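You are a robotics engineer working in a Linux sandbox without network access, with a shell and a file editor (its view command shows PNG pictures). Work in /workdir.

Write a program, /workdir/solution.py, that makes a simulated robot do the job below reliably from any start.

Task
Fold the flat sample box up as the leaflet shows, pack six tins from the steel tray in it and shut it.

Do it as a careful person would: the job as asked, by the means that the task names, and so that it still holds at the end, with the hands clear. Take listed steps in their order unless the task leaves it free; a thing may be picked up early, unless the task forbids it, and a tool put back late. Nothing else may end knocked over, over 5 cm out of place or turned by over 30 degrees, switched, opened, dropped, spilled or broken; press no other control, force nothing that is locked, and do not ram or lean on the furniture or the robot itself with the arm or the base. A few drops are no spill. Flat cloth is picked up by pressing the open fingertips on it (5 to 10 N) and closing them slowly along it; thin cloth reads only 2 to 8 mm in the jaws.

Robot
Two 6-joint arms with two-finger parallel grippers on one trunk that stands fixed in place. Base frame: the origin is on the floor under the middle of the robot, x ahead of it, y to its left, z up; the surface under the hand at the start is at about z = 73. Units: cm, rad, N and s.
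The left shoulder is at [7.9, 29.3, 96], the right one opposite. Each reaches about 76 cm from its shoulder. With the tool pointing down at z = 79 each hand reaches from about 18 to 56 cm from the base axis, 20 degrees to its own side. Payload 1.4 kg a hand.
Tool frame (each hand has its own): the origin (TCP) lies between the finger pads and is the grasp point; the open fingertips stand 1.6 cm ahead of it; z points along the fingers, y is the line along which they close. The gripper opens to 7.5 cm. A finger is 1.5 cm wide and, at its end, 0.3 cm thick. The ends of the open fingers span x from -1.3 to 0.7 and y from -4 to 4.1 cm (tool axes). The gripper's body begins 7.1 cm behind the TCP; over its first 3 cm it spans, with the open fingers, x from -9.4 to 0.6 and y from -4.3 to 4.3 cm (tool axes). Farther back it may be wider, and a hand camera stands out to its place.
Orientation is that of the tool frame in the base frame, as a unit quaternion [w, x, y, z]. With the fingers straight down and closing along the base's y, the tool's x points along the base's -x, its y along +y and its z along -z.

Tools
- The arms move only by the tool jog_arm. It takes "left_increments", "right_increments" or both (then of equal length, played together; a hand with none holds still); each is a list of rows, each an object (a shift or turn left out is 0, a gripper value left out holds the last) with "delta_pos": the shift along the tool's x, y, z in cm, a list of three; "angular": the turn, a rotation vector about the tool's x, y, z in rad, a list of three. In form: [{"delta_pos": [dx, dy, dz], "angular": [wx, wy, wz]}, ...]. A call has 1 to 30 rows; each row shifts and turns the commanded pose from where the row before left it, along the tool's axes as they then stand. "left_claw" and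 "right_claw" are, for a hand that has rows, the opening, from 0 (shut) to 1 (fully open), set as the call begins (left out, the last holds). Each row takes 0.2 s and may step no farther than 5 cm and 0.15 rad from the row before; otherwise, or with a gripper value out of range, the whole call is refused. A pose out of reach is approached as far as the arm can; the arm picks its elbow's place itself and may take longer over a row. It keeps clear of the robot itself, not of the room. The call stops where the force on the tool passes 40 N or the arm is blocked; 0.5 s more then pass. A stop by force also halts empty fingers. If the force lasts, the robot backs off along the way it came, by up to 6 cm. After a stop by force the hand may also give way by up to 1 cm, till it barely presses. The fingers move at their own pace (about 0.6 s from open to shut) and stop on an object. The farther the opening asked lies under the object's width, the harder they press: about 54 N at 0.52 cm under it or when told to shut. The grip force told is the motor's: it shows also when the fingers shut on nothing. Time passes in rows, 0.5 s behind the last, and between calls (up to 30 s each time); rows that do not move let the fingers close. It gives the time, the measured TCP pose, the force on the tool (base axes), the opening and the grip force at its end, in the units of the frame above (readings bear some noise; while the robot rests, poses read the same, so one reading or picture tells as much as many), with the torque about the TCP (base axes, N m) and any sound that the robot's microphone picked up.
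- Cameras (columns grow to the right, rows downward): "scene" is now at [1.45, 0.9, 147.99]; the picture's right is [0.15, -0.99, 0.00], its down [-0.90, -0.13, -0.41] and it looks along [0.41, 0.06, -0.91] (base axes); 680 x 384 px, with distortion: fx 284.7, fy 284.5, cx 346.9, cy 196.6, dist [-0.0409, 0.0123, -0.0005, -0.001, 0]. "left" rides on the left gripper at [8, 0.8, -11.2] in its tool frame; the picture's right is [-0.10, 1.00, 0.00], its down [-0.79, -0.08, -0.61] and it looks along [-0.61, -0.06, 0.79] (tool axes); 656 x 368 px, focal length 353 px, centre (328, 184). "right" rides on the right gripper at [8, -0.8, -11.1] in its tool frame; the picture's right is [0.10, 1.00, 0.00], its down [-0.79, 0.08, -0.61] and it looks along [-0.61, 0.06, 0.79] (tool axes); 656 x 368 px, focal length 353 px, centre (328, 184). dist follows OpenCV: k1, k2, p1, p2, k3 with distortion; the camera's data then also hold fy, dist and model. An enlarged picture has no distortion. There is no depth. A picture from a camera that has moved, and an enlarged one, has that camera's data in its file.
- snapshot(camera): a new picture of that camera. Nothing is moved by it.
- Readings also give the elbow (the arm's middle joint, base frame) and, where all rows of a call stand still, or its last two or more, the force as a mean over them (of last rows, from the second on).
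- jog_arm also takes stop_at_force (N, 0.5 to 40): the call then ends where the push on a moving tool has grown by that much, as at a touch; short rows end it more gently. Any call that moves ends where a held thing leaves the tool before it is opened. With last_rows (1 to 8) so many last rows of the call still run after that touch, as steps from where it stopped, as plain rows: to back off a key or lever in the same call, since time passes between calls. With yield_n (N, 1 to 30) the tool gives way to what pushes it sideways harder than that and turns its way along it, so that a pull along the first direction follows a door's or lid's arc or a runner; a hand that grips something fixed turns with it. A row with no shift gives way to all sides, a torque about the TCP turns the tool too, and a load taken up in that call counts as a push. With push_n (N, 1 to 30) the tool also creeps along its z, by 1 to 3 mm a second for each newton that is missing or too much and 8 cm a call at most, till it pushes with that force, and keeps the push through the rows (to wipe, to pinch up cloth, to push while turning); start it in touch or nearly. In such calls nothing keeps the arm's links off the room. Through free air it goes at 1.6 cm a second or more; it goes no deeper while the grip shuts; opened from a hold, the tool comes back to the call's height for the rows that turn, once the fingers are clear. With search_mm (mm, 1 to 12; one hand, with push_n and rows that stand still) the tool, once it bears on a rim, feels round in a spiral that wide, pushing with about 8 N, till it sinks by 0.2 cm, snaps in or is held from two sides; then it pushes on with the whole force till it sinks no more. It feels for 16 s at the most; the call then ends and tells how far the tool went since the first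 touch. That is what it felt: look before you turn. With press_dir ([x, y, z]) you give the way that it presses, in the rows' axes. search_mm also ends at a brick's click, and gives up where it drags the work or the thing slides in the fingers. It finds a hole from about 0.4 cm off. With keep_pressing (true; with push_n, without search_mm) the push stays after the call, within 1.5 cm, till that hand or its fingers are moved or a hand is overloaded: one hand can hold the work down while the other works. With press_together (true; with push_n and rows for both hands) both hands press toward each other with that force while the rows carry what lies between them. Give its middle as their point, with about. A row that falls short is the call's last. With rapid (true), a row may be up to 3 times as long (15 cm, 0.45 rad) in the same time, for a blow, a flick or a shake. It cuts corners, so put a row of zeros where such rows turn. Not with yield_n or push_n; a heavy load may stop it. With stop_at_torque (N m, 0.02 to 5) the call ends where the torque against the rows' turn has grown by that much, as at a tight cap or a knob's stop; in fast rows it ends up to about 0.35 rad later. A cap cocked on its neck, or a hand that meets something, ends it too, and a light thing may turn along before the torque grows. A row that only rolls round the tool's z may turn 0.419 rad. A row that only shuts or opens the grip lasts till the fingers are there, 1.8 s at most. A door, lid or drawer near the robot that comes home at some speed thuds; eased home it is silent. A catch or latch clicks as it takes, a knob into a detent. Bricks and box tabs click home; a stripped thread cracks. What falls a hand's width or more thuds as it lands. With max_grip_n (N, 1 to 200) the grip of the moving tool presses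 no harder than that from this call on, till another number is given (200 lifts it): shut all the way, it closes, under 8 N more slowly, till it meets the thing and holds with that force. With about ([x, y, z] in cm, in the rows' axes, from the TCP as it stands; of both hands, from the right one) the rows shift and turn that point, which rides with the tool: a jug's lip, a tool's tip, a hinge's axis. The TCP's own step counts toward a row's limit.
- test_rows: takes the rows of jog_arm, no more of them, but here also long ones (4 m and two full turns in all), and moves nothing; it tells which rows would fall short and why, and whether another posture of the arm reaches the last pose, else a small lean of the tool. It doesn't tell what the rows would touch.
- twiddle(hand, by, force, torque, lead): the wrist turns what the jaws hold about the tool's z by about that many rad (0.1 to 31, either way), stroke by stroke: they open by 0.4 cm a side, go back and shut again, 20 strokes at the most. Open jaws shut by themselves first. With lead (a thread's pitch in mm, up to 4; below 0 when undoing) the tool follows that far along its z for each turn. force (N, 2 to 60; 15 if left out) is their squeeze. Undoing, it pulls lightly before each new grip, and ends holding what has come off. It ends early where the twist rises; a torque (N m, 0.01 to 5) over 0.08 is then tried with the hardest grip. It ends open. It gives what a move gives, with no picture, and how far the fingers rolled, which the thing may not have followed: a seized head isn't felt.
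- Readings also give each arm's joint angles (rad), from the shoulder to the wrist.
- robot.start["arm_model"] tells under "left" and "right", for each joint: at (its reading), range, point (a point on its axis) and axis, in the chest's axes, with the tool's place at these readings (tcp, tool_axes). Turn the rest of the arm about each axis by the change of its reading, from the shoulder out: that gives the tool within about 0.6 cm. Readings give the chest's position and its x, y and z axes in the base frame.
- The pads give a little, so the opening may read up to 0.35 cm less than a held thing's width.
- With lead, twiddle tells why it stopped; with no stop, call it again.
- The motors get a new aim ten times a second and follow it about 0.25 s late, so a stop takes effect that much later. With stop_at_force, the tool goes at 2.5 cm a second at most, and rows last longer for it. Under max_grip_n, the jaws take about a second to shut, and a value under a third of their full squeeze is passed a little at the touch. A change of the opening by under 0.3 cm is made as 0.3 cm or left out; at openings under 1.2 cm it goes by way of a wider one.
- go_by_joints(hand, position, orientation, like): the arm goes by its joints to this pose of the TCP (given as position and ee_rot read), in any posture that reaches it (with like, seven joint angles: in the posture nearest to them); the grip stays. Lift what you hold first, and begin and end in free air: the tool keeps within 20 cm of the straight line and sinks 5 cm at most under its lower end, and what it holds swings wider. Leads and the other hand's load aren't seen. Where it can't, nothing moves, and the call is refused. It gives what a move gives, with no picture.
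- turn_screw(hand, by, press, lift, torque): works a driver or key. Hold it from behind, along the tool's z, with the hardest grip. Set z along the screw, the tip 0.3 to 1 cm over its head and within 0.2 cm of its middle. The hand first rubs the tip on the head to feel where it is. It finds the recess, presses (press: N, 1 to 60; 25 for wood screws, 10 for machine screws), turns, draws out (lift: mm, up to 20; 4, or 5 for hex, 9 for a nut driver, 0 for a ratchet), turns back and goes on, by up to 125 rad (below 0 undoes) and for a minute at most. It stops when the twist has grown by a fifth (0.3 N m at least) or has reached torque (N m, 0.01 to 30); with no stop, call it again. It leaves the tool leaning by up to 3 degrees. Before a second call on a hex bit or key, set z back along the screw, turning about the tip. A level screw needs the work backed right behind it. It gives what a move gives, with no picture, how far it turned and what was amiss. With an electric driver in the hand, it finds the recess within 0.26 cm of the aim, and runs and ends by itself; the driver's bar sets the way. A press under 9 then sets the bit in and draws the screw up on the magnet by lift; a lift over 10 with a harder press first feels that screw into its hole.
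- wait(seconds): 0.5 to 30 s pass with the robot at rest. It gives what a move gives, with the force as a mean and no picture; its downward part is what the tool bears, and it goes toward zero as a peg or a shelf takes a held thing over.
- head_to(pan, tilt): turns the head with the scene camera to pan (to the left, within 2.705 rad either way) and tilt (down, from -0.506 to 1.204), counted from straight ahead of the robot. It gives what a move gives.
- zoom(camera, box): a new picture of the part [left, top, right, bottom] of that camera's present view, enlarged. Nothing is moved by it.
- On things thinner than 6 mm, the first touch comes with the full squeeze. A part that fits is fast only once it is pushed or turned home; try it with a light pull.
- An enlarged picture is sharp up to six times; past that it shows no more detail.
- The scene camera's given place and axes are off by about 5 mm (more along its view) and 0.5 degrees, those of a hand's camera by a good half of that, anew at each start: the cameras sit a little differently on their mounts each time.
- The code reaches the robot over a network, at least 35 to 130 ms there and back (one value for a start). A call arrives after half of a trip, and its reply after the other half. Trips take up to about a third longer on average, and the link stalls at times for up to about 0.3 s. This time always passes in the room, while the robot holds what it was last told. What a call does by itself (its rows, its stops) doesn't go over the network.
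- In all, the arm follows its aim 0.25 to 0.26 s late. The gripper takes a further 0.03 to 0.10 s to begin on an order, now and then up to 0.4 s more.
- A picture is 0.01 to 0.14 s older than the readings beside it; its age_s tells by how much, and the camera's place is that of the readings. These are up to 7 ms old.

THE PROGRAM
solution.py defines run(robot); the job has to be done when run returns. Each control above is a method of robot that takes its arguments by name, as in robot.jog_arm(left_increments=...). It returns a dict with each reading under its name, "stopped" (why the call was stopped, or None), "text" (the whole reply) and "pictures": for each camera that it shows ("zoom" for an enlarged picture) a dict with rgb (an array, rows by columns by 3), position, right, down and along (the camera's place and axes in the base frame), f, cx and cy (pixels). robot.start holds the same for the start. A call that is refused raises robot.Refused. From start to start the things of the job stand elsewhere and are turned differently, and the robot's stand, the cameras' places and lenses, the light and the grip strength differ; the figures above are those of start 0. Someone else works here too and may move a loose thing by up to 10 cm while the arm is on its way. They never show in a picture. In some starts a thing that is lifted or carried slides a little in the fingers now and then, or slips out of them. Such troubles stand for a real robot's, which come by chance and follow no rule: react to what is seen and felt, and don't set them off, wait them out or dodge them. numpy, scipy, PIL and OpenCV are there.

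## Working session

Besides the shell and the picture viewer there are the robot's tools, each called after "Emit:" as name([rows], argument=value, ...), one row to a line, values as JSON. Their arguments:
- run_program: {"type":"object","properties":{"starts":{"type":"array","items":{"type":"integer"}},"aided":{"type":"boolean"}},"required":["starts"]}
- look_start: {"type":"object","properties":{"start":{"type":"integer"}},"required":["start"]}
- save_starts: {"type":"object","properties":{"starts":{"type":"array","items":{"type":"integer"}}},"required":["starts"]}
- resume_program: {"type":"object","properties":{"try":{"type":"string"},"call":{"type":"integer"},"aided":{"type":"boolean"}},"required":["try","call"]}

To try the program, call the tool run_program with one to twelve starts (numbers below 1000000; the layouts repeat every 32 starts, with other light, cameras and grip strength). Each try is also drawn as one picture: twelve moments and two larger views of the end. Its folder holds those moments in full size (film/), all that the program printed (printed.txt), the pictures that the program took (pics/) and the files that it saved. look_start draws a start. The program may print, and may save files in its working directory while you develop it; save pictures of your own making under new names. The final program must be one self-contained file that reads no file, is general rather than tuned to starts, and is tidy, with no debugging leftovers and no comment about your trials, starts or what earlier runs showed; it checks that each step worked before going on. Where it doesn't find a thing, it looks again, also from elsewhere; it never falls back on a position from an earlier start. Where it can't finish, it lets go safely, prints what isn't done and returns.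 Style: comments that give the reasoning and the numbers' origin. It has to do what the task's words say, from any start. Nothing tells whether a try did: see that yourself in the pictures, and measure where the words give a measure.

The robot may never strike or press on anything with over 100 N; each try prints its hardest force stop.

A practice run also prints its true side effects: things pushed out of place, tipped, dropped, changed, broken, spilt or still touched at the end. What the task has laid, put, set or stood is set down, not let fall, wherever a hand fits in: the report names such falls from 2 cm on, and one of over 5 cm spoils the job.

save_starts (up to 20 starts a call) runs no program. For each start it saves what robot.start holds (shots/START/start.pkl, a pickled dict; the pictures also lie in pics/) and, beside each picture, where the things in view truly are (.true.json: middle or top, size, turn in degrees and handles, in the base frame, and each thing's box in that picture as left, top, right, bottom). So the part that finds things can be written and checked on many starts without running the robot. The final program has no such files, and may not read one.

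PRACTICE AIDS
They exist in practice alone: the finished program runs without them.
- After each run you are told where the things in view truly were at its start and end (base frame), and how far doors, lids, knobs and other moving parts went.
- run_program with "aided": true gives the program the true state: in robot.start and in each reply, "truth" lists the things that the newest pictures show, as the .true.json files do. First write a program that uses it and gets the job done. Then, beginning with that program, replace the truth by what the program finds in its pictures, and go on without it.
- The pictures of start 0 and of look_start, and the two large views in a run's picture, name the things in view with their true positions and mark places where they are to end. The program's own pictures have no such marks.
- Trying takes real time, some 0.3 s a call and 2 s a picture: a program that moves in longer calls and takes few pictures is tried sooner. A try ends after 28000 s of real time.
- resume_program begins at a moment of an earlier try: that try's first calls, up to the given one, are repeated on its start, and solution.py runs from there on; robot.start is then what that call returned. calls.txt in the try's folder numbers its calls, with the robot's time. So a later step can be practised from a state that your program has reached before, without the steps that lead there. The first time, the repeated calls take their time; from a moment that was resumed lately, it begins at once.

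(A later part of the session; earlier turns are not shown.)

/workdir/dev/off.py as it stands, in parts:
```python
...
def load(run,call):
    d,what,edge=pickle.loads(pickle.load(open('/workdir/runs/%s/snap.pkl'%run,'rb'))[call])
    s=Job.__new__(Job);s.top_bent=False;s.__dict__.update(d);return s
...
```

```bash
cd /workdir; cat dev/src/i_tins.py dev/src/j_job.py
```

```text
# ---------------------------------------------------------------- the tins
TIN_OPEN, TIN_LOOSE = 6.6, 5.1  # the opening to take a tin, and to let it go among others
OVER_TINS, OVER_TRAY, OVER_WALLS = 3.3, 5.0, 6.4  # how high a tin is carried, and from where it is looked at


def common_grip(picks, places):
    """The best hand and tilt that are good both to take a tin and to set it down: (merit, (hand, tilt))."""
    return max(((picks[key][0] + places[key][0], key) for key in picks if key in places), default=(-9, None))


class Packer(Hands):
    def tin_grips(self, box, middle, opening, rise):
        """For each hand and tilt about the jaws' line, the best way round to hold a tin here: {(hand, tilt): (merit, pose)}."""
        stages, grips = [Stage(opening, self.folded(box), ("table", "floor", "near back ear", "far back ear"))] * 3, {}
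        for tilt in (0, 15, -15, 28, -28, 40, -40):
            turns = np.array([jaw_turn(rot(Z * yaw) @ X, 0, 1, tilt) for yaw in rad(np.arange(0, 360, 10))])
            down = frames_of(turns, middle + (0.3 + abs(tilt) / 200) * Z - turns @ TIN_GRIP)
            poses = np.stack([frame(p=height * Z) @ down for height in (rise, rise / 2, 0)], 1)
            for hand in HANDS:
                # A negative tilt also lowers the camera, which then sees the lid at a slant.
                found = self.choose(hand, poses, stages, np.full(len(down), max(tilt / 100, -tilt / 60)))
                if found:
                    grips[hand, tilt] = found[0], down[found[1]]
        return grips

    def in_box(self, tin):
        return NET["floor"].outside(apply(inverse(self.world.box()), tin)) < 0

    def plan_spots(self, box):
        """The free spots, each with the grips that are good there whichever others are filled; None if one is out of reach."""
        room, places = self.room, []
        packed, loose = room.packed, room.loose
        spots = np.delete(SPOTS, linear_sum_assignment(cdist(np.reshape(packed, (-1, 3)), SPOTS))[1], 0)
        room.loose = [tin for tin in loose if not self.in_box(tin)]
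        for k, spot in enumerate(spots):
            room.packed = [*packed, *np.delete(spots, k, 0)]
            places.append(self.tin_grips(box, apply(box, spot), TIN_LOOSE, OVER_WALLS) if all(places) else {})
        room.packed, room.loose = packed, loose
        return all(places) and list(zip(spots, places))

    def tins_near(self, view, middle, reach):
        """The tins that a hand's view shows at about this place and height, nearest first."""
        found = find_tins(view, self.world.camera(view), middle[2] + TIN_HEIGHT / 2, middle[:2] - reach - 3, [2 * reach + 6] * 2, 0.1)
        return sorted((at for at, score in found if score > 0.55), key=lambda at: np.linalg.norm(at - middle))

    def opening_for(self, tin):
        return TIN_LOOSE + 0.4 if self.in_box(tin) else TIN_OPEN

    def take_tin(self, tin, hand, pick):
        """Gives the tin's middle in the tool frame."""
        self.park(OTHER[hand])
        self.travel(hand, shifted(pick, OVER_TRAY * Z), self.opening_for(tin))
        seen = self.tins_near(self.snap(hand), tin, 3)
        if not seen:
            raise Trouble("a tin is not where it was")
        pick = shifted(pick, seen[0] - tin)
        self.move(hand, shifted(pick, OVER_TINS * Z), speed=8)
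        self.steer({hand: pick})
        if self.force(hand)[2] > 12:
            raise Trouble("a finger came down on something")
        self.set_jaws(hand, 0, 45, rows=5)
        inside = apply(inverse(self.world.tool(hand)), seen[0]) * [1, 0, 1]
        self.room.loose = [other for other in self.room.loose if other is not tin]
        self.carrying[hand] = pick
        self.move(hand, shifted(pick, OVER_TINS * Z), speed=8)
        self.feel_tin(hand)
        return inside

    def feel_tin(self, hand):
        if not -0.7 < self.world.opening[hand] - 2 * TIN_RADIUS < 0.4:
            del self.carrying[hand]
            raise Trouble("the tin is not in the jaws")

    def carry(self, hand, goal):
        """Take a tin to a pose above the box, level, and no higher than it must go."""
        frames, start = self.world.frames(), self.here(hand)
        poses = np.array([between(start, goal, share) for share in np.linspace(0, 1, 17)])
        tins = poses[:, :3, 3] + poses[:, :3, :3] @ TIN_GRIP
        near_box = NET["floor"].outside(apply(inverse(frames["floor"]), tins)) < 6.5
        poses[:, 2, 3] = np.where(np.maximum.accumulate(near_box), goal[2, 3], start[2, 3])
        stages = [Stage(2 * TIN_RADIUS, frames, other=self.balls(OTHER[hand]))] * len(poses)
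        if self.room.spare(hand, poses[None], stages)[0] > 0:
            self.move(hand, poses, speed=16)
        else:
            self.move(hand, shifted(start, (OVER_WALLS - OVER_TINS) * Z))
            self.travel(hand, goal)
        self.feel_tin(hand)

    def note_packed(self, view):
        """Correct the places of the packed tins that this view shows."""
        box = self.world.box()
        for at in apply(inverse(box), np.reshape(self.tins_near(view, apply(box, SPOTS.mean(0)), 9), (-1, 3))):
            for k, middle in enumerate(self.room.packed):
                if np.linalg.norm(at - middle) < 1.5:
                    self.room.packed[k] = at

    def set_tin(self, hand, inside, spot, place):
        self.carry(hand, shifted(self.world.box() @ place, OVER_WALLS * Z))
        view = self.check(hand)
        self.note_packed(view)
        # The jaws draw a tin a little as they shut, and it may slide in them on the way.
        tool = self.world.tool(hand)
        for seen in self.tins_near(view, apply(tool, inside), 1.5)[:1]:
            if np.linalg.norm(seen - apply(tool, inside)) < 2:
                inside = apply(inverse(tool), seen) * [1, 0, 1]
        for other in self.room.packed:  # give way to a neighbour that stands off its spot
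            spot = spot + unit(spot - other) * np.clip(2 * TIN_RADIUS + 0.7 - np.linalg.norm(spot - other), 0, 0.4)
        down = self.world.box() @ shifted(place, spot - apply(place, inside))
        self.move(hand, [shifted(down, OVER_WALLS * Z), shifted(down, OVER_TINS * Z)], speed=8)
        self.steer({hand: shifted(down, 0.8 * Z)})
        if self.force(hand)[2] > 12:
            raise Trouble("the tin came down on something")
        self.steer({hand: shifted(down, -0.2 * Z)}, speed=5)
        self.feel_tin(hand)
        self.room.packed.append(apply(inverse(self.world.box()) @ self.world.tool(hand), inside) * [1, 1, 0] + spot * Z)
        self.set_jaws(hand, TIN_LOOSE, rows=2)
        del self.carrying[hand]
        self.move(hand, shifted(down, OVER_WALLS * Z), speed=12)

    def put_down(self, hand):
        """Set a tin down outside the box: where it was taken, unless another place has been chosen."""
        pose, here = self.carrying[hand], self.here(hand)
        above = shifted(pose, OVER_TRAY * Z)
        high = max(above[2, 3], here[2, 3], TABLE_Z + OVER_WALLS + 2 if self.in_box(here[:3, 3]) else 0)
        self.move(hand, [shifted(here, (high - here[2, 3]) * Z), shifted(above, (high - above[2, 3]) * Z), shifted(pose, 0.8 * Z)])
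        self.steer({hand: shifted(pose, -0.2 * Z)}, speed=5)
        self.set_jaws(hand, TIN_LOOSE + 0.5)
        del self.carrying[hand]
        self.move(hand, above)

    def pass_on(self, tin, picks, places):
        """Where no hand reaches both a tin and its spot, one sets it on the table for the other. Gives its middle and the grips there."""
        outline = place_cuts(self.world.frames(), slice(None))[0]
        grid = np.array([[x, y, TABLE_Z + TIN_HEIGHT / 2] for x in self.room.edge + np.arange(6, 27, 3) for y in range(-15, 16, 3)])
        for middle in sorted(grid, key=lambda at: np.hypot(at[0] - 38, at[1])):  # both arms work easily about there
            if min(cdist([middle], outline).min(), *(slab.distance(middle) for slab in self.room.obstacles())) > 7 and not self.in_box(middle):
                grips = self.tin_grips(self.world.box(), middle, TIN_OPEN, OVER_TRAY)
                key = common_grip(picks, grips)[1]
                if key and common_grip(grips, places)[1]:
                    hand = key[0]
                    self.take_tin(tin, hand, picks[key][1])
                    self.carry(hand, shifted(grips[key][1], OVER_TRAY * Z))
                    self.carrying[hand] = grips[key][1]
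                    self.put_down(hand)
                    self.room.loose.append(middle)
                    return middle, grips
        raise Trouble("there is no place to pass a tin on")

    def pack(self):
        """Carry the loose tins to the free spots, first any that stands badly in the box, and count them again."""
        self.survey()
        spots = self.arrange(self.plan_spots)
        box = self.world.box()
        tins = [(tin, self.tin_grips(box, tin, self.opening_for(tin), OVER_TRAY)) for tin in self.room.loose]
        tins = sorted((entry for entry in tins if entry[1]), key=lambda entry: not self.in_box(entry[0]))
        if not tins:
            raise Trouble("no loose tin is within reach")
        for n, k in zip(*linear_sum_assignment([[common_grip(picks, places)[0] for _, places in spots] for _, picks in tins], maximize=True)):
            (tin, picks), (spot, places) = tins[n], spots[k]
            if not common_grip(picks, places)[1]:
                tin, picks = self.pass_on(tin, picks, places)
            key = common_grip(picks, places)[1]
            self.set_tin(key[0], self.take_tin(tin, key[0], picks[key][1]), spot, inverse(box) @ places[key][1])
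        self.survey()


# ---------------------------------------------------------------- the job
class Unfinished(Exception):
    """A step could not be done, so those after it can't be either."""


LOCKED = {"front": 89.5, "rim": 85, "inner": 94.5, **SQUARE}  # the double wall holds the front ears, and they the sides
DOUBLED = {"front": 90, "rim": 74, "inner": 105, **SQUARE}  # but with its tabs still on the floor
SPRUNG = {"front": 51, "rim": 45, "inner": 66}  # open again from there
EAR_TOP = 165
SHUT = {"back": 88, "lid": 93, "flap": 87}  # the lid's top then lies level on the walls


class Job(Packer):
    def __init__(self, robot):
        super().__init__(robot)
        self.relief = dict.fromkeys(PINCHED, 0)  # N by which a fold is to press less, where it has overloaded the arm
        self.least_lift = 14.5  # degrees of the front wall's end, for fingertips to go under it
        self.top_bent = self.squeezed = self.pressed_home = self.lid_lifted = False

    def pursue(self, what, attempt, measure, wanted, least, tries):
        """Attempt a step till the measure of it is as wanted. The least will do, if one more attempt doesn't better it."""
        spare = 1
        for _ in range(tries):
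            if measure() >= wanted or measure() >= least and not spare:
                return
            try:
                enough = measure() >= least
                attempt()
                spare -= enough
            except Trouble as trouble:
                print(f"While {what}: {trouble}.")
                self.recover()
        if measure() < least:
            raise Unfinished(what)

    def recover(self):
        """Let go of everything and look afresh."""
        for _ in range(3):
            with suppress(Trouble):
                self.let_go()
                for hand in list(self.carrying):
                    self.put_down(hand)
                return self.survey()
        raise Unfinished("finding the box")

    def begin(self):
        self.play({hand: [self.command(hand, PARKED[hand])] for hand in HANDS}, 20)
        self.survey()

    def fold_in_jaws(self, name):
        parts = ("rim", "inner") if name == "rim" else (name,)
        plan = self.arrange(lambda box: self.plan_pinch(box, name, self.angle(*parts)))
        top = plan.top
        if name == "rim":  # two creases in a row spring back twice as far
            self.expect({"rim": 0.75 * rest_after(top - YIELD), "inner": 0.25 * rest_after(top - YIELD)})
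        elif name in SIDES and top > 130:  # pressed home, which bends its ears back a little
            self.expect({name: 82, f"{name} front ear": -8, f"{name} back ear": -8})
        else:
            self.expect({name: rest_after(top)})
        try:
            self.pinch(plan, self.relief[name])
        except Overload:
            self.relief[name] = min(self.relief[name] + 3, 6)
            raise
        self.look(plan.hand)

    def raise_side(self, name):
        # A side stands after three goes, from these angles; the box is first put where all can be reached.
        if self.angle(name) < FLAT:
            for _ in range(2):
                if not self.shift_box(lambda box: all(self.plan_pinch(box, name, rest) for rest in (0, 17, 36)), settle=True):
                    break
        self.fold_in_jaws(name)

    def fold_ear(self, name):
        top = EAR_TOP if "front" in name else 165
        turn, place = self.arrange(lambda box: self.plan_ear(box, name, top))
        self.hold(OTHER[turn.hand], place, 18)
        self.expect({name: rest_after(top) - 10, NET[name].parent: 84})
        self.turn(turn)
        self.look(turn.hand)

    def front_progress(self):
        """0: the front wall is flat; 1: its end is lifted; 2: it leans; 3: its top is bent over; 4: it is doubled;
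        5: its tabs have clicked; 6: they are pressed home."""
        front, bend = self.angle("front"), self.angle("rim", "inner")
        if front > 80 and bend > 160:
            return 4 if self.clicks < 2 else 5 + self.pressed_home
        if front > 20 and self.top_bent:
            return 3
        return 2 if front > 28 else 1 if bend > self.least_lift else 0

    def scoop_front(self):
        push, place = self.arrange(self.plan_scoop)
        self.hold(OTHER[push.hand], place, 22)
        self.expect({"front": 42, "rim": self.angle("rim") + 3, "inner": self.angle("inner") + 2})
        poses = self.push(push)
        self.move(push.hand, [*poses[-2:], shifted(poses[-1], 3 * Z + self.world.box()[:3, 1])])
        self.look(push.hand)
        if self.angle("front") < 15:  # the fingertips have missed the gap
            self.least_lift = min(self.angle("rim", "inner") + 2, 21)

    def bend_front(self):
        turn = self.arrange(lambda box: self.plan_bend(box, 119))
        self.unhold(OTHER[turn.hand])
        bent = front_shape(42, 57)
        self.expect(bent)
        self.turn(turn, 200)
        # From above, a bend looks much like a steeper wall. That the grip held to the end tells more.
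        self.shapes, self.top_bent = [bent], True
        self.look(turn.hand)

    def roll_front(self):
        push, place = self.arrange(self.plan_roll)
        self.hold(OTHER[push.hand], place, 22)
        self.shapes, self.clicks, self.squeezed = [DOUBLED, SPRUNG, front_shape(50, 85), {}], 0, False
        self.roll(push)
        self.look_at_front(push.hand)

    def look_at_front(self, hand):
        """Once both tabs have clicked, the wall's shape is known better than a picture tells it."""
        if self.clicks >= 2:
            self.world, self.shapes = self.world.locking(LOCKED), [{}]
        self.look(hand)

    def seat_tabs(self):
        """A squeeze brings the tabs over their slots and a press sends them down, so these take turns."""
        self.squeezed = not self.squeezed
        if not self.squeezed:
            return self.press_tabs()
        plan = self.arrange(self.plan_squeeze)
        self.shapes = [DOUBLED, SPRUNG]
        self.squeeze(plan)
        self.look_at_front(plan.hand)

    def press_tabs(self):
        hand, place = self.arrange(lambda box: self.plan_press(box, np.array([[0, 7.25, WALL_HEIGHT + 0.1]]), DOUBLE_WALL))
        self.shapes = [DOUBLED, SPRUNG] if self.clicks < 2 else [{}]
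        self.press(hand, place, (10, 18, 26, 31))
        self.pressed_home = self.clicks >= 2
        self.look_at_front(hand)

    def double_front(self):
        (lambda: self.fold_in_jaws("rim"), self.scoop_front, self.bend_front, self.roll_front, self.seat_tabs, self.press_tabs)[self.front_progress()]()

    def flatten_ear(self, name):
        push, place = self.arrange(lambda box: self.plan_flatten(box, name))
        self.hold(OTHER[push.hand], place, 14)
        self.expect({name: 93})
        poses = self.push(push)
        self.move(push.hand, [*poses[-3:], shifted(poses[-1], 5 * Z)], speed=8)
        self.look(push.hand)

    def lid_progress(self):
        """0: the back wall lies flat; 1: it leans; 2: the lid is ajar with its flap inside; 3: it is shut."""
        slope = self.angle("back", "lid")
        if self.angle("flap") > 70 and slope > 160:
            return 3 if slope > 175 else 2
        return int(self.angle("back") > (25 if self.lid_lifted else 32))  # where closing has failed, it is lifted again

    def lift_lid(self):
        turn, place = self.arrange(self.plan_lift)
        self.hold(OTHER[turn.hand], place, 20)
        self.expect({"back": 37, "lid": 0, "flap": self.angle("flap")})
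        self.turn(turn)
        self.lid_lifted = True

    def close_lid(self):
        self.lid_lifted = False
        push, place, tuck = self.arrange(self.plan_close)
        self.hold(tuck.hand, place, 16)
        flap = self.angle("flap")
        self.expect(SHUT, {"back": 87, "lid": 80, "flap": 85}, {"back": 87, "lid": 88, "flap": flap}, {"back": 50, "lid": 53, "flap": flap})
        self.close(push, tuck)

    def press_lid(self):
        points = apply(self.folded(np.eye(4))["lid"], [[u, FLAP_V + 2, 0] for u in (0, 3, -3)])
        hand, place = self.arrange(lambda box: self.plan_press(box, points, ("lid", "flap")))
        self.expect(SHUT)
        self.press(hand, place, (10, 14))

    def shut_lid(self):
        (self.lift_lid, self.close_lid, self.press_lid)[self.lid_progress()]()
        self.survey()

    def steps(self):
        """The job in the leaflet's order: what is being done, the attempt, its measure, the wanted and least measure, the tries."""
        def by_angle(what, attempt, name, *rest):
            return what, lambda: attempt(name), lambda: self.angle(name), *rest

        ears = [f"{side} {end} ear" for end in ("back", "front") for side in ("far", "near")]
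        return [("finding the box", self.begin, lambda: bool(self.first_sight), 1, 1, 2),
                *(by_angle(f"raising the {name} side", self.raise_side, name, 76, 66, 16) for name in SIDES),
                *(by_angle(f"folding the {name} in", self.fold_ear, name, 66, 58, 5) for name in ears),
                ("doubling the front wall", self.double_front, self.front_progress, 6, 6, 22),
                # Wings and flap can only be creased against the table, so before the back wall rises.
                *(by_angle(f"folding the {name} in", self.fold_in_jaws, name, 86, 80, 10) for name in ("far wing", "near wing")),
                by_angle("folding the flap in", self.fold_in_jaws, "flap", 42, 36, 8),
                *(by_angle(f"pressing the {name} home", self.flatten_ear, name, 87, 80, 4) for name in ears[:2]),
                ("packing the tins", self.pack, lambda: len(self.room.packed), TIN_COUNT, TIN_COUNT, 8),
                ("shutting the lid", self.shut_lid, self.lid_progress, 3, 3, 9)]


def run(robot):
    job = Job(robot)
    steps = job.steps()
    try:
        while steps:
            job.pursue(*steps[0])
            steps.pop(0)
        print("The box is folded, holds six tins and is shut.")
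    except Unfinished as step:
        print(f"Failed at {step}. Not done: " + "; ".join(what for what, *_ in steps) + ".")
        job.let_go()
    for hand in HANDS:
        with suppress(Trouble):
            job.park(hand)
```

```bash
cd /workdir; cat dev/off.py; cat dev/h.sh; cat dev/f.sh; cat dev/g.sh; cat dev/lab2.py; ls -d runs/066* 2>/dev/null || ls
```

```text
# offline: load a job state. usage: exec(open('/workdir/dev/off.py').read()); s=load('058_start11',321)
import sys,pickle,types,os,glob
os.chdir('/tmp')
src=''.join(open(f).read() for f in sorted(glob.glob('/workdir/dev/src/*.py')))+open('/workdir/dev/lab2.py').read()
exec(src,globals())
def load(run,call):
    d,what,edge=pickle.loads(pickle.load(open('/workdir/runs/%s/snap.pkl'%run,'rb'))[call])
    s=Job.__new__(Job);s.top_bent=False;s.__dict__.update(d);return s
def worst(s,hand,pose,stage):
    q=arm_angles(hand,pose)[0];b=arm_balls(hand,pose,q,stage.opening);out=[]
    for name,p in NET.items():
        g=np.where(ON_FINGER&(name in stage.touched),9,p.distance(apply(inverse(stage.frames[name]),b)))-RADII-KEEP;out.append((round(g.min(),2),name,int(g.argmin())))
    for name,sl in [('thing',k) for k in s.room.obstacles()]+[('table',s.room.table),('plate',ROBOT_BODY[0])]:
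        g=sl.distance(b)-RADII-KEEP
        if name=='plate': g=np.where(ON_HAND,g,99)
        if name=='table' and 'table' in stage.touched: g=np.where(ON_FINGER,9,g)
        out.append((round(g.min(),2),name,int(g.argmin())))
    return [(float(a),n,(np.round(HAND_BALLS[k,[0,2,5]],1).tolist() if k<len(HAND_BALLS) else 'link')) for a,n,k in sorted(out)[:2]]
def why(s,n=3,holder=False):
    old=s.choose
    def choose(hand,poses,stages,cost,batch=250):
        r=old(hand,poses,stages,cost,batch)
        if holder or stages[0].other is None:
            q,room=s.room.reach(hand,poses);ok=np.flatnonzero(room.min(1)>0.05);print(hand,'reachable',len(ok),'of',len(poses),'result',r)
            if not len(ok): k=room.min(1).argmax();print('   best room',room[k].round(2),'q',q[k,room[k].argmin()].round(2))
            for i in ok[np.argsort(cost[ok])[:n]]:
                sp=np.array([s.room.spare(hand,poses[[i]][:,[j]],[st])[0] for j,st in enumerate(stages)]);j=sp.argmin()
                print('  ',i,round(cost[i],2),np.round(poses[i,1,:3,2],2),np.round(poses[i,1,:3,0],2),np.round(sp,1),j,worst(s,hand,poses[i,j],stages[j]))
        return r
    s.choose=choose
def at(run,call):
    L=pickle.load(open('/workdir/runs/%s/looks.pkl'%run,'rb'))
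    l=[l for l in L if l[0]==call][0];s=Job.__new__(Job);s.__dict__.update(pickle.loads(l[3]));return s
def look_at(run,call):
    "state before the look at this call, and its view"
    d='/workdir/runs/%s/'%run;L=pickle.load(open(d+'looks.pkl','rb'))
    pics=sorted(glob.glob(d+'pics/*.png'),key=lambda f:int(os.path.basename(f).split('_')[0]));pics=[p for p in pics if int(os.path.basename(p).split('_')[0])>0]
    k=[i for i,l in enumerate(L) if l[0]==call][0];n,cam,pic,st,T=L[k]
    s=Job.__new__(Job);s.__dict__.update(pickle.loads(st));img=cv2.imread(pics[k])
    return s,s.masked(cam,dict(pic,rgb=img[...,::-1].copy())),img,T
def draw(s,view,img,world=None,col=(0,0,255)):
    w=world or s.world;idx,px,_=visible_cuts(view,w.camera(view),w.frames())
    for p in px: cv2.circle(img,tuple(map(int,p)),2,col,-1)
    return img
def fs(f): return '%s%d/%d w%d/%d s%d '%('' if f.good else 'BAD ',len(f.found),len(f.expected),f.wrong,f.card,f.score)+' '.join('%s=%.0f'%(sh(k),v) for k,v in f.world.angles().items() if k in ('back','lid','flap'))
def sil(s,view,img,world=None):
    w=world or s.world;pose,frames=w.camera(view),w.frames()
    px=np.mgrid[4:view.size[0]:8,4:view.size[1]:8].reshape(2,-1).T;px=px[view.shows(px)]
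    card=np.isfinite(first_panel_hit(frames,pose[:3,3],view.onto_plane(px,pose,TABLE_Z)));g=view.green(px[None])[0]
    img=np.clip(255*(img/255.)**0.6,0,255).astype(np.uint8)
    for p,c,k in zip(px,card,g):
        if c!=k: cv2.circle(img,tuple(map(int,p)),2,(0,0,255) if c else (255,0,0),-1)
    return img
#!/bin/bash
# dev/h.sh RUN stepRegex [regex] : from the first such step on; D = angles to drop
n=$(grep -E "STEP $2" /workdir/runs/$1/log.txt | head -1 | cut -d' ' -f1)
W=600 /workdir/dev/g.sh $1 $n ${TO:-9999} "${3:-.}" | sed -E "s/ (${D:-(far|near)(B|W|F)?|front|rim|inner})=[-0-9\/]*//g; s/ M [-0-9.,]*//; s/ tip / /; s/\(the readings.*//; s/; the commanded.*//" | cut -c1-${C:-170}
#!/bin/bash
# dev/f.sh RUN regexOfStep [nth-from-last] : lines of steps matching
W=500 /workdir/dev/g.sh $1 ${2:-0} ${3:-9999} "${4:-.}" | sed -E 's/ (far|near)(B|W)=[-0-9\/]*//g; s/ M [-0-9.,]*//; s/ tip / /; s/\(the readings.*//; s/; the commanded.*//' | cut -c1-${C:-150}
#!/bin/bash
# dev/g.sh RUN [from] [to] [regex]
d=/workdir/runs/$1; [ -d $d ] || d=$(ls -d /workdir/runs/$1* | tail -1); awk -v a=${2:-0} -v b=${3:-99999} '$1>=a&&$1<=b' $d/log.txt | grep -E "${4:-PLAN|LOOK|SURVEY|UNSURE|TEXT|TROUBLE|CAL|BAD|TINS|END}" | cut -c1-${W:-220}

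import pickle,time,base64,zlib,traceback
np.set_printoptions(precision=2,suppress=True,linewidth=250)
SHORT={'right side':'near','left side':'far','right front ear':'near front ear','right back ear':'near back ear','left front ear':'far front ear','left back ear':'far back ear','front wall':'front','wall top':'rim','inner wall':'inner','back wall':'back','lid':'lid','lid flap':'flap','right lid wing':'near wing','left lid wing':'far wing'}
LOG=open('log.txt','w');NC=[0];SNAP={};LOOKS=[];TRUTH={};T0=time.time();STEP=[0]
def log(*a): print(NC[0],*a,file=LOG,flush=True)
def ff(v,n=1): return ','.join('%.*f'%(n,x) for x in np.ravel(v))
def sh(k): return k.replace(' front ear','F').replace(' back ear','B').replace(' wing','W')
def wrap(cls,name):
    def deco(f):
        old=getattr(cls,name);setattr(cls,name,lambda s,*a,**k:f(old,s,*a,**k))
    return deco
def state(s): return {k:v for k,v in s.__dict__.items() if k not in('robot','last','first_sight') and not callable(v)}
@wrap(Rig,'call')
def _(old,s,name,**kw):
    try: r=old(s,name,**kw)
    finally: NC[0]+=1
    if r.get('truth') and r.get('pictures'):
        tr=r['truth'];TRUTH['a']={SHORT.get(t['name'][16:],t['name']):t['now'] for t in tr if 'now' in t}
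        for t in tr:
            if t['name']=='flat sample box': TRUTH['b']=[*t['centre'][:2],(t['yaw']+360)%360-180]
    ex=[l for l in r['text'].split('\n') if l and not l.startswith(('left_','right_','chest','head','t:')) and 'allow a turn' not in l and 'so far' not in l]
    if ex and (name=='jog_arm' or 'heard' in r['text']): log('TEXT',ex)
    return r
@wrap(Rig,'play')
def _(old,s,paths,speed,*a,**kw):
    try: return old(s,paths,speed,*a,**kw)
    finally:
        for h in paths:
            r=s.last;B=s.world.box();T=inverse(B)@s.world.tool(h);R=B[:3,:3]
            log(h[0],'tip',ff(apply(T,TIP*Z)),'z',ff(T[:3,2],2),'e',ff((read_pose(r,h)[:3,3]-s.aim[h][:3,3])@R),'F',ff(np.array(r[h+'_wrist_force'])@R,0),'M',ff(np.array(r[h+'_moment'])@R,2),'w',r[h+'_grip_width'],round(r[h+'_gripper_force']))
FITS=[]
@wrap(World,'fit')
def _(old,s,*a,**k):
    f=old(s,*a,**k);FITS.append(f);return f
@wrap(Eyes,'masked')
def _(old,s,camera,picture):
    LOOKS.append((NC[0],camera,{k:v for k,v in picture.items() if k!='rgb'},pickle.dumps(state(s)),dict(TRUTH)));return old(s,camera,picture)
def tell(s,tag):
    w=s.world;a=w.angles();t=TRUTH.get('a',{});f=[f for f in FITS if f.world is w] or FITS[-1:]
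    rv=[g.score for g in FITS if f and g.differs(f[-1])]
    log(tag,*['%s%d/%d w%d/%d s%d%s'%('' if f.good else 'BAD ',len(f.found),len(f.expected),f.wrong,f.card,f.score,' r%d'%max(rv) if rv else '') for f in f[-1:]],'box',ff(w.x[SLOT['box']][[0,1,5]]),ff(TRUTH.get('b',[])),
        ' '.join('%s=%.0f%s'%(sh(k),a[k],'/%.0f'%t[k] if k in t else '') for k in a if abs(a[k])>1.5 or abs(t.get(k,0))>1.5));FITS.clear()
def told(name,tag):
    @wrap(Eyes,name)
    def _(old,s,*a,**k):
        if FITS and name=='place_box': tell(s,'UNSURE')
        try: return old(s,*a,**k)
        finally:
            if FITS: tell(s,tag+' '+(a[0][0] if isinstance(a[0],str) else ''))
told('check','check');told('look','LOOK');told('place_box','SURVEY');told('calibrate','CAL')
@wrap(Eyes,'count_tins')
def _(old,s,*a):
    n=old(s,*a);r=s.room
    log('TINS',n,'edge %.1f'%r.edge,'tray',None if r.tray is None else ff([*r.tray[:2,3],deg(yaw_of(r.tray))%180],0),'stand',[ff([*k.outline.min(0),*k.outline.max(0)],0) for k in r.standing],'loose',len(r.loose),'packed',[ff(p[:2]) for p in r.packed]);return n
def say(p):
    if isinstance(p,Pinch): return '%s %s along %s flip %d skew %d back %.1f top %.0f'%(p.name,p.hand,p.along,p.flip,p.skew,p.back,p.top)
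    if isinstance(p,Push): return '%s m%.1f z %s'%(p.hand,p.merit,ff(p.poses[1][:3,2]))
    if isinstance(p,np.ndarray): return 'at '+ff(p[:3,3],0)+' z '+ff(p[:3,2]) if p.ndim==2 else ff(p)
    if isinstance(p,list): return ' '.join('%s:%s'%(ff(q[0][:2],0),''.join(sorted({k[0][0] for k in q[1]}))) for q in p)
    return ' | '.join(map(say,p)) if isinstance(p,tuple) else str(p)
@wrap(Hands,'arrange')
def _(old,s,planner):
    p=old(s,planner);log('PLAN',say(p));return p
for nm in('drag','slide'):
    @wrap(Hands,nm)
    def _(old,s,h,p,goal,nm=nm):
        log('PLAN',nm,h,say(p),'to',ff([*goal[:2,3],deg(yaw_of(goal))]));return old(s,h,p,goal)
@wrap(Packer,'take_tin')
def _(old,s,tin,h,pick):
    log('PLAN take',h,ff(tin),'z',ff(pick[:3,2],2),'y',ff(pick[:3,1],2));r=old(s,tin,h,pick);log('TAKEN',ff(r,2));return r
@wrap(Packer,'tins_near')
def _(old,s,view,middle,reach):
    r=old(s,view,middle,reach);log('SEEN',reach,[ff((a-middle)[:2],2) for a in r]);return r
@wrap(Packer,'set_tin')
def _(old,s,h,inside,spot,place):
    log('PLAN set',h,ff(spot),'z',ff(place[:3,2],2),'y',ff(place[:3,1],2));old(s,h,inside,spot,place);log('SET',ff(s.room.packed[-1],2))
@wrap(Job,'pursue')
def _(old,s,what,attempt,*a):
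    def att():
        SNAP[NC[0]]=pickle.dumps((state(s),what,s.first_sight and s.room.edge));log('STEP',what,'t=%d real=%d'%(s.last['t'],time.time()-T0))
        if len(SNAP)%5==0: dump()
        if time.time()-T0>CAP: raise Unfinished('time cap')
        try: attempt()
        except Trouble as e: log('TROUBLE',e,[f.name for f in traceback.extract_tb(e.__traceback__) if f.name not in('_','<lambda>','att')]);raise
    if STOP and what.startswith(STOP): raise Unfinished('stop')
    return old(s,what,att,*a)
STOP=None;CAP=3900
def dump(): pickle.dump(SNAP,open('snap.pkl','wb'));pickle.dump(LOOKS,open('looks.pkl','wb'))
for c in (World,Room,Slab,Drum): c.__module__='solmod'
import sys,types
sys.modules['solmod']=types.ModuleType('solmod');sys.modules['solmod'].__dict__.update(World=World,Room=Room,Slab=Slab,Drum=Drum)
_run=run
def run(robot):
    if 'RESUME' in globals():
        d,what,edge=pickle.loads(zlib.decompress(base64.b64decode(RESUME[1])));NC[0]=RESUME[0]
        @wrap(Job,'__init__')
        def _(old,s,robot): old(s,robot);s.__dict__.update(d);s.first_sight=True
        @wrap(Job,'steps')
        def _(old,s):
            st=old(s);s.first_sight=None;return st[[x[0] for x in st].index(what):]
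        globals()['find_table_edge']=lambda *a:edge
    try: _run(robot)
    finally: log('END real=%d'%(time.time()-T0));dump()
runs/066_start1
runs/066_start11
runs/066_start12
runs/066_start15
runs/066_start16
runs/066_start21
runs/066_start27
runs/066_start28
runs/066_start3
runs/066_start5
runs/066_start7
runs/066_start8
```

```bash
cd /workdir; D='(far|near)(B|W|F)?|front|rim|inner|flap' C=200 dev/h.sh 066_start11 packing 'STEP|PLAN|TEXT|TROUBLE|SEEN|TINS|SET|TAKEN' | head -70
```

```text
604 STEP packing the tins t=816 real=1508
610 TINS 6 edge 19.2 tray 34,28,151 stand ['58,-26,94,23'] loose 6 packed []
610 PLAN 6,-3:r 0,-3:r -6,-3:r 6,3:r 0,3:r -6,3:r
610 PLAN take right 38.5,20.7,74.5 z 0.30,0.36,-0.88 y -0.77,0.64,0.00
612 SEEN 3 ['0.43,0.55']
616 TAKEN -0.45,-0.00,1.62
616 PLAN set right -5.5,-3.3,1.4 z 0.47,-0.01,-0.88 y 0.03,1.00,-0.00
619 SEEN 9 []
619 SEEN 1.5 []
624 SET -5.72,-3.24,1.40
624 PLAN take right 31.8,24.3,74.5 z 0.16,0.44,-0.88 y -0.94,0.34,0.00
626 SEEN 3 ['0.30,1.12']
630 TAKEN 0.26,-0.00,1.60
630 PLAN set right 5.5,-3.3,1.4 z 0.41,0.22,-0.88 y -0.48,0.88,-0.00
631 TEXT ['right hand out of reach, approached as far as the arm can: row 2 (row 2: the arm is stretched; short by 1.6 cm and 0.0 rad)']
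631 TROUBLE a pose was out of reach ['pack', 'set_tin', 'carry', 'move', 'play']
639 TINS 6 edge 19.2 tray 34,28,152 stand ['59,-26,94,22'] loose 5 packed ['-6.4,-3.1']
639 STEP packing the tins t=871 real=1606
642 TINS 6 edge 19.2 tray 34,28,152 stand ['59,-26,94,22'] loose 5 packed ['-6.4,-3.1']
642 PLAN 6,-3:r 0,-3:r 6,3:r 0,3:r -6,3:r
642 PLAN take right 32.0,24.4,74.5 z 0.16,0.44,-0.88 y -0.94,0.34,0.00
644 SEEN 3 ['0.17,0.81']
648 TAKEN -0.23,-0.00,1.58
648 PLAN set right 5.5,-3.3,1.4 z 0.42,0.22,-0.88 y -0.46,0.89,-0.00
649 TEXT ['right hand out of reach, approached as far as the arm can: row 2 (row 2: the arm is stretched; short by 0.8 cm and 0.0 rad)']
649 TROUBLE a pose was out of reach ['pack', 'set_tin', 'carry', 'move', 'play']
657 TINS 6 edge 19.2 tray 34,28,151 stand ['59,-26,94,22'] loose 5 packed ['-6.4,-3.1']
657 STEP packing the tins t=898 real=1654
660 TINS 6 edge 19.2 tray 34,28,152 stand ['59,-26,94,22'] loose 5 packed ['-6.4,-3.1']
660 PLAN 6,-3:r 0,-3:r 6,3:r 0,3:r -6,3:r
660 PLAN take right 32.3,24.9,74.5 z -0.22,0.60,-0.77 y -0.94,-0.34,0.00
662 SEEN 3 []
662 TROUBLE a tin is not where it was ['pack', 'take_tin']
668 TINS 6 edge 19.2 tray 34,28,151 stand ['58,-26,94,22'] loose 5 packed ['-6.4,-3.1']
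668 STEP packing the tins t=915 real=1686
671 TINS 6 edge 19.2 tray 34,28,151 stand ['58,-26,94,22'] loose 5 packed ['-6.4,-3.1']
671 PLAN 6,-3:r 0,-3:r 6,3:r 0,3:r -6,3:r
671 PLAN take right 32.3,24.9,74.5 z -0.22,0.60,-0.77 y -0.94,-0.34,0.00
673 SEEN 3 []
673 TROUBLE a tin is not where it was ['pack', 'take_tin']
679 TINS 6 edge 19.2 tray 34,28,151 stand ['59,-26,94,22'] loose 5 packed ['-6.4,-3.1']
679 STEP packing the tins t=933 real=1718
682 TINS 6 edge 19.2 tray 34,28,151 stand ['59,-26,94,22'] loose 5 packed ['-6.4,-3.1']
682 PLAN 6,-3:r 0,-3:r 6,3:r 0,3:r -6,3:r
682 PLAN take right 32.3,24.9,74.5 z -0.22,0.60,-0.77 y -0.94,-0.34,0.00
684 SEEN 3 []
684 TROUBLE a tin is not where it was ['pack', 'take_tin']
690 TINS 6 edge 19.2 tray 34,28,151 stand ['59,-26,94,22'] loose 5 packed ['-6.4,-3.1']
690 STEP packing the tins t=951 real=1747
693 TINS 6 edge 19.2 tray 34,28,151 stand ['59,-26,94,22'] loose 5 packed ['-6.4,-3.1']
693 PLAN slide right at 10,0,4 z -0.0,0.0,-1.0 | at 10,0,8 z -0.0,0.0,-1.0 to 41.0,-21.0,6.0
704 TINS 6 edge 19.2 tray 34,28,152 stand ['59,-26,95,24'] loose 5 packed ['-6.4,-3.1']
704 PLAN slide right at 10,0,4 z -0.0,0.0,-1.0 | at 10,0,8 z -0.0,0.0,-1.0 to 41.0,-19.5,6.0
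715 TINS 6 edge 19.2 tray 34,28,152 stand ['59,-26,95,26'] loose 5 packed ['-6.4,-3.0']
715 PLAN 6,-3:r 0,-3:r 6,3:r 0,3:r -6,3:r
715 PLAN take right 32.3,24.9,74.5 z -0.22,0.60,-0.77 y -0.94,-0.34,0.00
717 SEEN 3 []
717 TROUBLE a tin is not where it was ['pack', 'take_tin']
723 TINS 6 edge 19.2 tray 34,28,152 stand ['59,-26,95,26'] loose 5 packed ['-6.4,-3.0']
723 STEP packing the tins t=1006 real=1825
726 TINS 6 edge 19.2 tray 34,28,151 stand ['59,-26,95,26'] loose 5 packed ['-6.4,-3.0']
726 PLAN slide right at 10,0,4 z -0.0,0.0,-1.0 | at 10,0,8 z -0.0,0.0,-1.0 to 41.0,-21.0,6.0
737 TINS 6 edge 19.2 tray 34,28,152 stand ['59,-26,95,25'] loose 5 packed ['-6.4,-3.1']
737 PLAN slide right at 10,0,4 z -0.0,0.0,-1.0 | at 10,0,8 z -0.0,0.0,-1.0 to 41.0,-22.5,6.0
748 TINS 6 edge 19.2 tray 34,28,151 stand ['59,-26,95,23'] loose 5 packed ['-6.4,-3.1']
748 PLAN 6,-3:r 0,-3:r 6,3:r 0,3:r -6,3:r
748 PLAN take right 32.3,25.0,74.5 z -0.22,0.60,-0.77 y -0.94,-0.34,0.00
750 SEEN 3 []
750 TROUBLE a tin is not where it was ['pack', 'take_tin']
756 TINS 6 edge 19.2 tray 34,28,152 stand ['59,-26,95,23'] loose 5 packed ['-6.4,-3.1']
```

```bash
cd /workdir; D='(far|near)(B|W|F)?|front|rim|inner|flap' C=200 dev/h.sh 066_start12 packing 'STEP|PLAN|TEXT|TROUBLE|SEEN|TINS|SET|TAKEN' | head -80
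```

```text
620 STEP packing the tins t=860 real=1621
626 TINS 6 edge 28.8 tray 51,15,13 stand ['69,-52,94,0'] loose 6 packed []
626 PLAN 6,-3:r 0,-3:r -6,-3:r 6,3:r 0,3:r -6,3:r
626 PLAN take right 44.9,9.8,74.5 z -0.09,0.24,-0.97 y 0.94,0.34,0.00
629 SEEN 3 ['-0.73,0.20']
633 TAKEN -0.53,-0.00,1.34
633 PLAN set right -5.5,-3.3,1.4 z -0.26,-0.02,-0.97 y -0.09,1.00,-0.00
635 SEEN 9 []
635 SEEN 1.5 []
640 SET -5.65,-3.27,1.40
640 PLAN take right 52.3,11.4,74.5 z 0.11,0.63,-0.77 y -0.98,0.17,0.00
642 SEEN 3 []
642 TROUBLE a tin is not where it was ['pack', 'take_tin']
648 TINS 6 edge 28.8 tray 51,15,13 stand ['69,-52,94,0'] loose 5 packed ['-5.6,-2.8']
648 STEP packing the tins t=905 real=1700
651 TINS 6 edge 28.8 tray 51,15,13 stand ['69,-52,94,0'] loose 5 packed ['-5.6,-2.8']
651 PLAN 6,-3:r 0,-3:r 6,3:r 0,3:lr -6,3:lr
651 PLAN take right 52.3,11.4,74.5 z 0.11,0.63,-0.77 y -0.98,0.17,0.00
653 SEEN 3 ['-0.22,1.36']
657 TAKEN 0.20,-0.00,1.34
657 PLAN set right 0.0,-3.3,1.4 z 0.64,0.05,-0.77 y -0.09,1.00,-0.00
659 SEEN 9 []
659 SEEN 1.5 []
664 SET -0.08,-3.37,1.40
664 PLAN take left 59.8,13.1,74.5 z 0.44,-0.16,-0.88 y 0.34,0.94,0.00
667 SEEN 3 ['0.00,-1.05']
671 TAKEN 0.26,0.00,1.31
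671 PLAN set left 0.0,2.6,1.4 z 0.38,-0.27,-0.88 y 0.58,0.82,-0.00
673 SEEN 9 ['-0.90,-3.05', '-5.92,-2.78']
673 SEEN 1.5 []
674 TEXT ["left hand out of reach, approached as far as the arm can: row 1 (row 1: the arm can't take that pose from this posture; short by 0.7 cm and 0.017 rad)"]
674 TROUBLE a pose was out of reach ['pack', 'set_tin', 'move', 'play']
682 TINS 6 edge 28.8 tray 51,15,13 stand ['69,-52,94,0'] loose 4 packed ['-5.5,-2.8', '-0.7,-3.4']
682 STEP packing the tins t=988 real=1877
685 TINS 6 edge 28.8 tray 51,15,13 stand ['69,-52,94,0'] loose 4 packed ['-5.5,-2.8', '-0.7,-3.4']
685 PLAN 6,-3:r 6,3:r 0,3:lr -6,3:lr
685 PLAN take right 43.2,17.2,74.5 z 0.23,0.41,-0.88 y -0.87,0.50,0.00
687 SEEN 3 ['-0.16,1.20']
689 TROUBLE a finger came down on something ['pack', 'take_tin']
695 TINS 6 edge 28.8 tray 51,16,15 stand ['69,-52,94,0'] loose 4 packed ['-5.5,-2.8', '-0.7,-3.4']
695 STEP packing the tins t=1036 real=1987
698 TINS 6 edge 28.8 tray 51,16,15 stand ['69,-52,94,0'] loose 4 packed ['-5.5,-2.8', '-0.7,-3.4']
698 PLAN slide right at 10,0,4 z -0.0,0.0,-1.0 | at 10,0,8 z -0.0,0.0,-1.0 to 41.0,-22.5,6.0
709 TINS 6 edge 28.8 tray 51,16,15 stand ['69,-52,95,0'] loose 4 packed ['-5.6,-2.8', '-0.7,-3.4']
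709 PLAN 6,-3:r 6,3:r 0,3:r -6,3:lr
709 PLAN take right 43.0,17.9,74.5 z 0.22,0.60,-0.77 y -0.94,0.34,0.00
711 SEEN 3 ['-0.12,1.98']
715 TAKEN 0.31,-0.00,1.42
715 PLAN set right 5.5,-3.3,1.4 z 0.53,0.36,-0.77 y -0.57,0.82,-0.00
717 SEEN 9 []
717 SEEN 1.5 []
722 SET 5.45,-3.31,1.40
722 PLAN take left 59.7,14.2,74.5 z 0.04,-0.25,-0.97 y -0.98,-0.17,0.00
725 SEEN 3 ['1.27,-1.40']
726 TEXT ["left hand out of reach, approached as far as the arm can: row 2 (row 2: the arm can't take that pose from this posture; short by 0.7 cm and 0.0 rad)"]
726 TROUBLE a pose was out of reach ['pack', 'pass_on', 'take_tin', 'move', 'play']
732 TINS 6 edge 28.8 tray 52,16,14 stand ['69,-52,95,0'] loose 3 packed ['-5.6,-2.8', '-0.7,-3.4', '4.5,-4.1']
732 STEP packing the tins t=1124 real=2153
735 TINS 6 edge 28.8 tray 52,16,14 stand ['69,-52,95,0'] loose 3 packed ['-5.6,-2.8', '-0.7,-3.4', '4.5,-4.1']
735 PLAN 6,3:r 0,3:r -6,3:lr
735 PLAN take left 59.8,14.3,74.5 z 0.04,-0.25,-0.97 y -0.98,-0.17,0.00
738 SEEN 3 ['0.97,-1.60']
742 TAKEN -0.72,0.00,1.56
743 TEXT ["left hand out of reach, approached as far as the arm can: row 2 (row 2: the arm can't take that pose from this posture; short by 0.8 cm and 0.0 rad)"]
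743 TROUBLE a pose was out of reach ['pack', 'pass_on', 'carry', 'move', 'play']
751 TINS 6 edge 28.8 tray 51,16,13 stand ['69,-52,95,0'] loose 3 packed ['-5.6,-2.8', '-0.7,-3.4', '4.5,-4.1']
751 STEP packing the tins t=1175 real=2256
754 TINS 6 edge 28.8 tray 51,16,13 stand ['69,-52,95,0'] loose 3 packed ['-5.6,-2.8', '-0.7,-3.4', '4.5,-4.1']
754 PLAN 6,3:r 0,3:r -6,3:lr
754 PLAN take left 59.4,14.5,74.5 z 0.17,0.20,-0.97 y 0.77,-0.64,0.00
757 SEEN 3 ['0.95,-1.54']
758 TEXT ["left hand out of reach, approached as far as the arm can: row 2 (row 2: the arm can't take that pose from this posture; short by 0.7 cm and 0.0 rad)"]
758 TROUBLE a pose was out of reach ['pack', 'pass_on', 'take_tin', 'move', 'play']
765 TINS 6 edge 28.8 tray 51,16,13 stand ['69,-52,95,0'] loose 3 packed ['-5.6,-2.8', '-0.7,-3.4', '4.5,-4.1']
765 STEP packing the tins t=1229 real=2365
768 TINS 6 edge 28.8 tray 51,16,13 stand ['69,-52,95,0'] loose 3 packed ['-5.6,-2.8', '-0.7,-3.4', '4.5,-4.1']
768 PLAN 6,3:r 0,3:r -6,3:lr
768 PLAN take left 59.4,14.5,74.5 z 0.17,0.20,-0.97 y 0.77,-0.64,0.00
771 SEEN 3 ['1.00,-1.50']
772 TEXT ["left hand out of reach, approached as far as the arm can: row 2 (row 2: the arm can't take that pose from this posture; short by 0.8 cm and 0.0 rad)"]
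```

```bash
cd /workdir; grep -h "out of reach, app" runs/06[4-6]*/log.txt | sed -E 's/.*TEXT \[.//; s/approached as far as the arm can: //' | cut -c1-150 | sed -E 's/row[s]? [0-9, -]+//g; s/short by.*//' | sort | uniq -c; ls runs/066_start12 | head -20; sed -n 670,678p runs/066_start12/calls.txt | cut -c1-600; python3 - <<'E'
import pickle
s=pickle.load(open('/workdir/shots/0/start.pkl','rb'))
for h in ('left','right'):
    m=s['arm_model'][h]
    print(h,{k:(v if k!='joints' else None) for k,v in m.items()} if isinstance(m,dict) else '')
    for j in (m['joints'] if isinstance(m,dict) and 'joints' in m else []): print(j)
E
```

```text
      6 left hand out of reach, (: the arm can't take that pose from this posture; 
      5 left hand out of reach, (: the arm would meet the robot's body; 
      1 right hand out of reach, (: joint 4 at its end (1 is at the shoulder); 
      1 right hand out of reach, (: the arm can't take that pose from this posture; 
      3 right hand out of reach, (: the arm is stretched; 
     12 right hand out of reach, (: the arm would meet the robot's body; 
calls.txt
film
film.png
log.txt
looks.pkl
pics
printed.txt
snap.pkl
solution.py
670 969.5 s jog_arm
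671 970.7 s jog_arm
672 975.0 s jog_arm
673 975.1 s snapshot
674 976.3 s jog_arm
675 981.3 s jog_arm
676 982.4 s jog_arm
677 983.8 s jog_arm
678 985.0 s jog_arm
left {'at': [0.355, 0.34523, 0.0, 1.56556, 1.22662, 1.56556, 0.35029], 'range': [[-2.58309, 3.01942], [-1.53589, 2.05949], [0.0, 0.0], [0.03491, 3.05433], [-1.53589, 1.53589], [0.03491, 3.10669], [-2.05949, 2.05949]], 'point': [[6.0, 30.0, -4.09], [7.87, 29.3, 0.0], [7.87, 29.3, 0.0], [16.25, 26.2, 24.84], [39.79, 17.47, 22.33], [43.52, 16.09, 14.95], [39.82, 17.44, 11.4]], 'axis': [[0.0, 0.0, -1.0], [0.3476, 0.9376, 0.0], [0.0, 0.0, 0.0], [0.3476, 0.9376, 0.0], [0.3476, 0.9376, 0.0], [0.9376, -0.3476, 0.0042], [-0.0021, 0.0064, 1.0]], 'slides': [False, False, False, False, False, False, False], 'tcp': [35.45, 17.38, -1.71], 'tool_axes': [[-1.0, 0.0048, -0.0021], [0.0048, 1.0, -0.0064], [0.0021, -0.0064, -1.0]]}
right {'at': [0.74875, 0.2522, 0.0, 1.52559, 1.36188, 1.56678, 0.74351], 'range': [[-2.58309, 3.01942], [-1.53589, 2.05949], [0.0, 0.0], [0.03491, 3.05433], [-1.53589, 1.53589], [0.03491, 3.10669], [-2.05949, 2.05949]], 'point': [[6.0, -30.0, -4.09], [7.46, -28.64, 0.0], [7.46, -28.64, 0.0], [12.29, -24.15, 25.56], [30.76, -6.99, 26.4], [33.66, -4.3, 19.01], [30.76, -6.97, 15.47]], 'axis': [[0.0, 0.0, 1.0], [-0.6807, 0.7326, 0.0], [0.0, 0.0, 0.0], [-0.6807, 0.7326, 0.0], [-0.6807, 0.7326, 0.0], [-0.7326, -0.6807, -0.0018], [-0.0015, 0.0042, -1.0]], 'slides': [False, False, False, False, False, False, False], 'tcp': [26.35, -6.94, 2.38], 'tool_axes': [[-1.0, -0.0051, 0.0014], [-0.0051, 1.0, 0.0042], [-0.0015, 0.0042, -1.0]]}
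```

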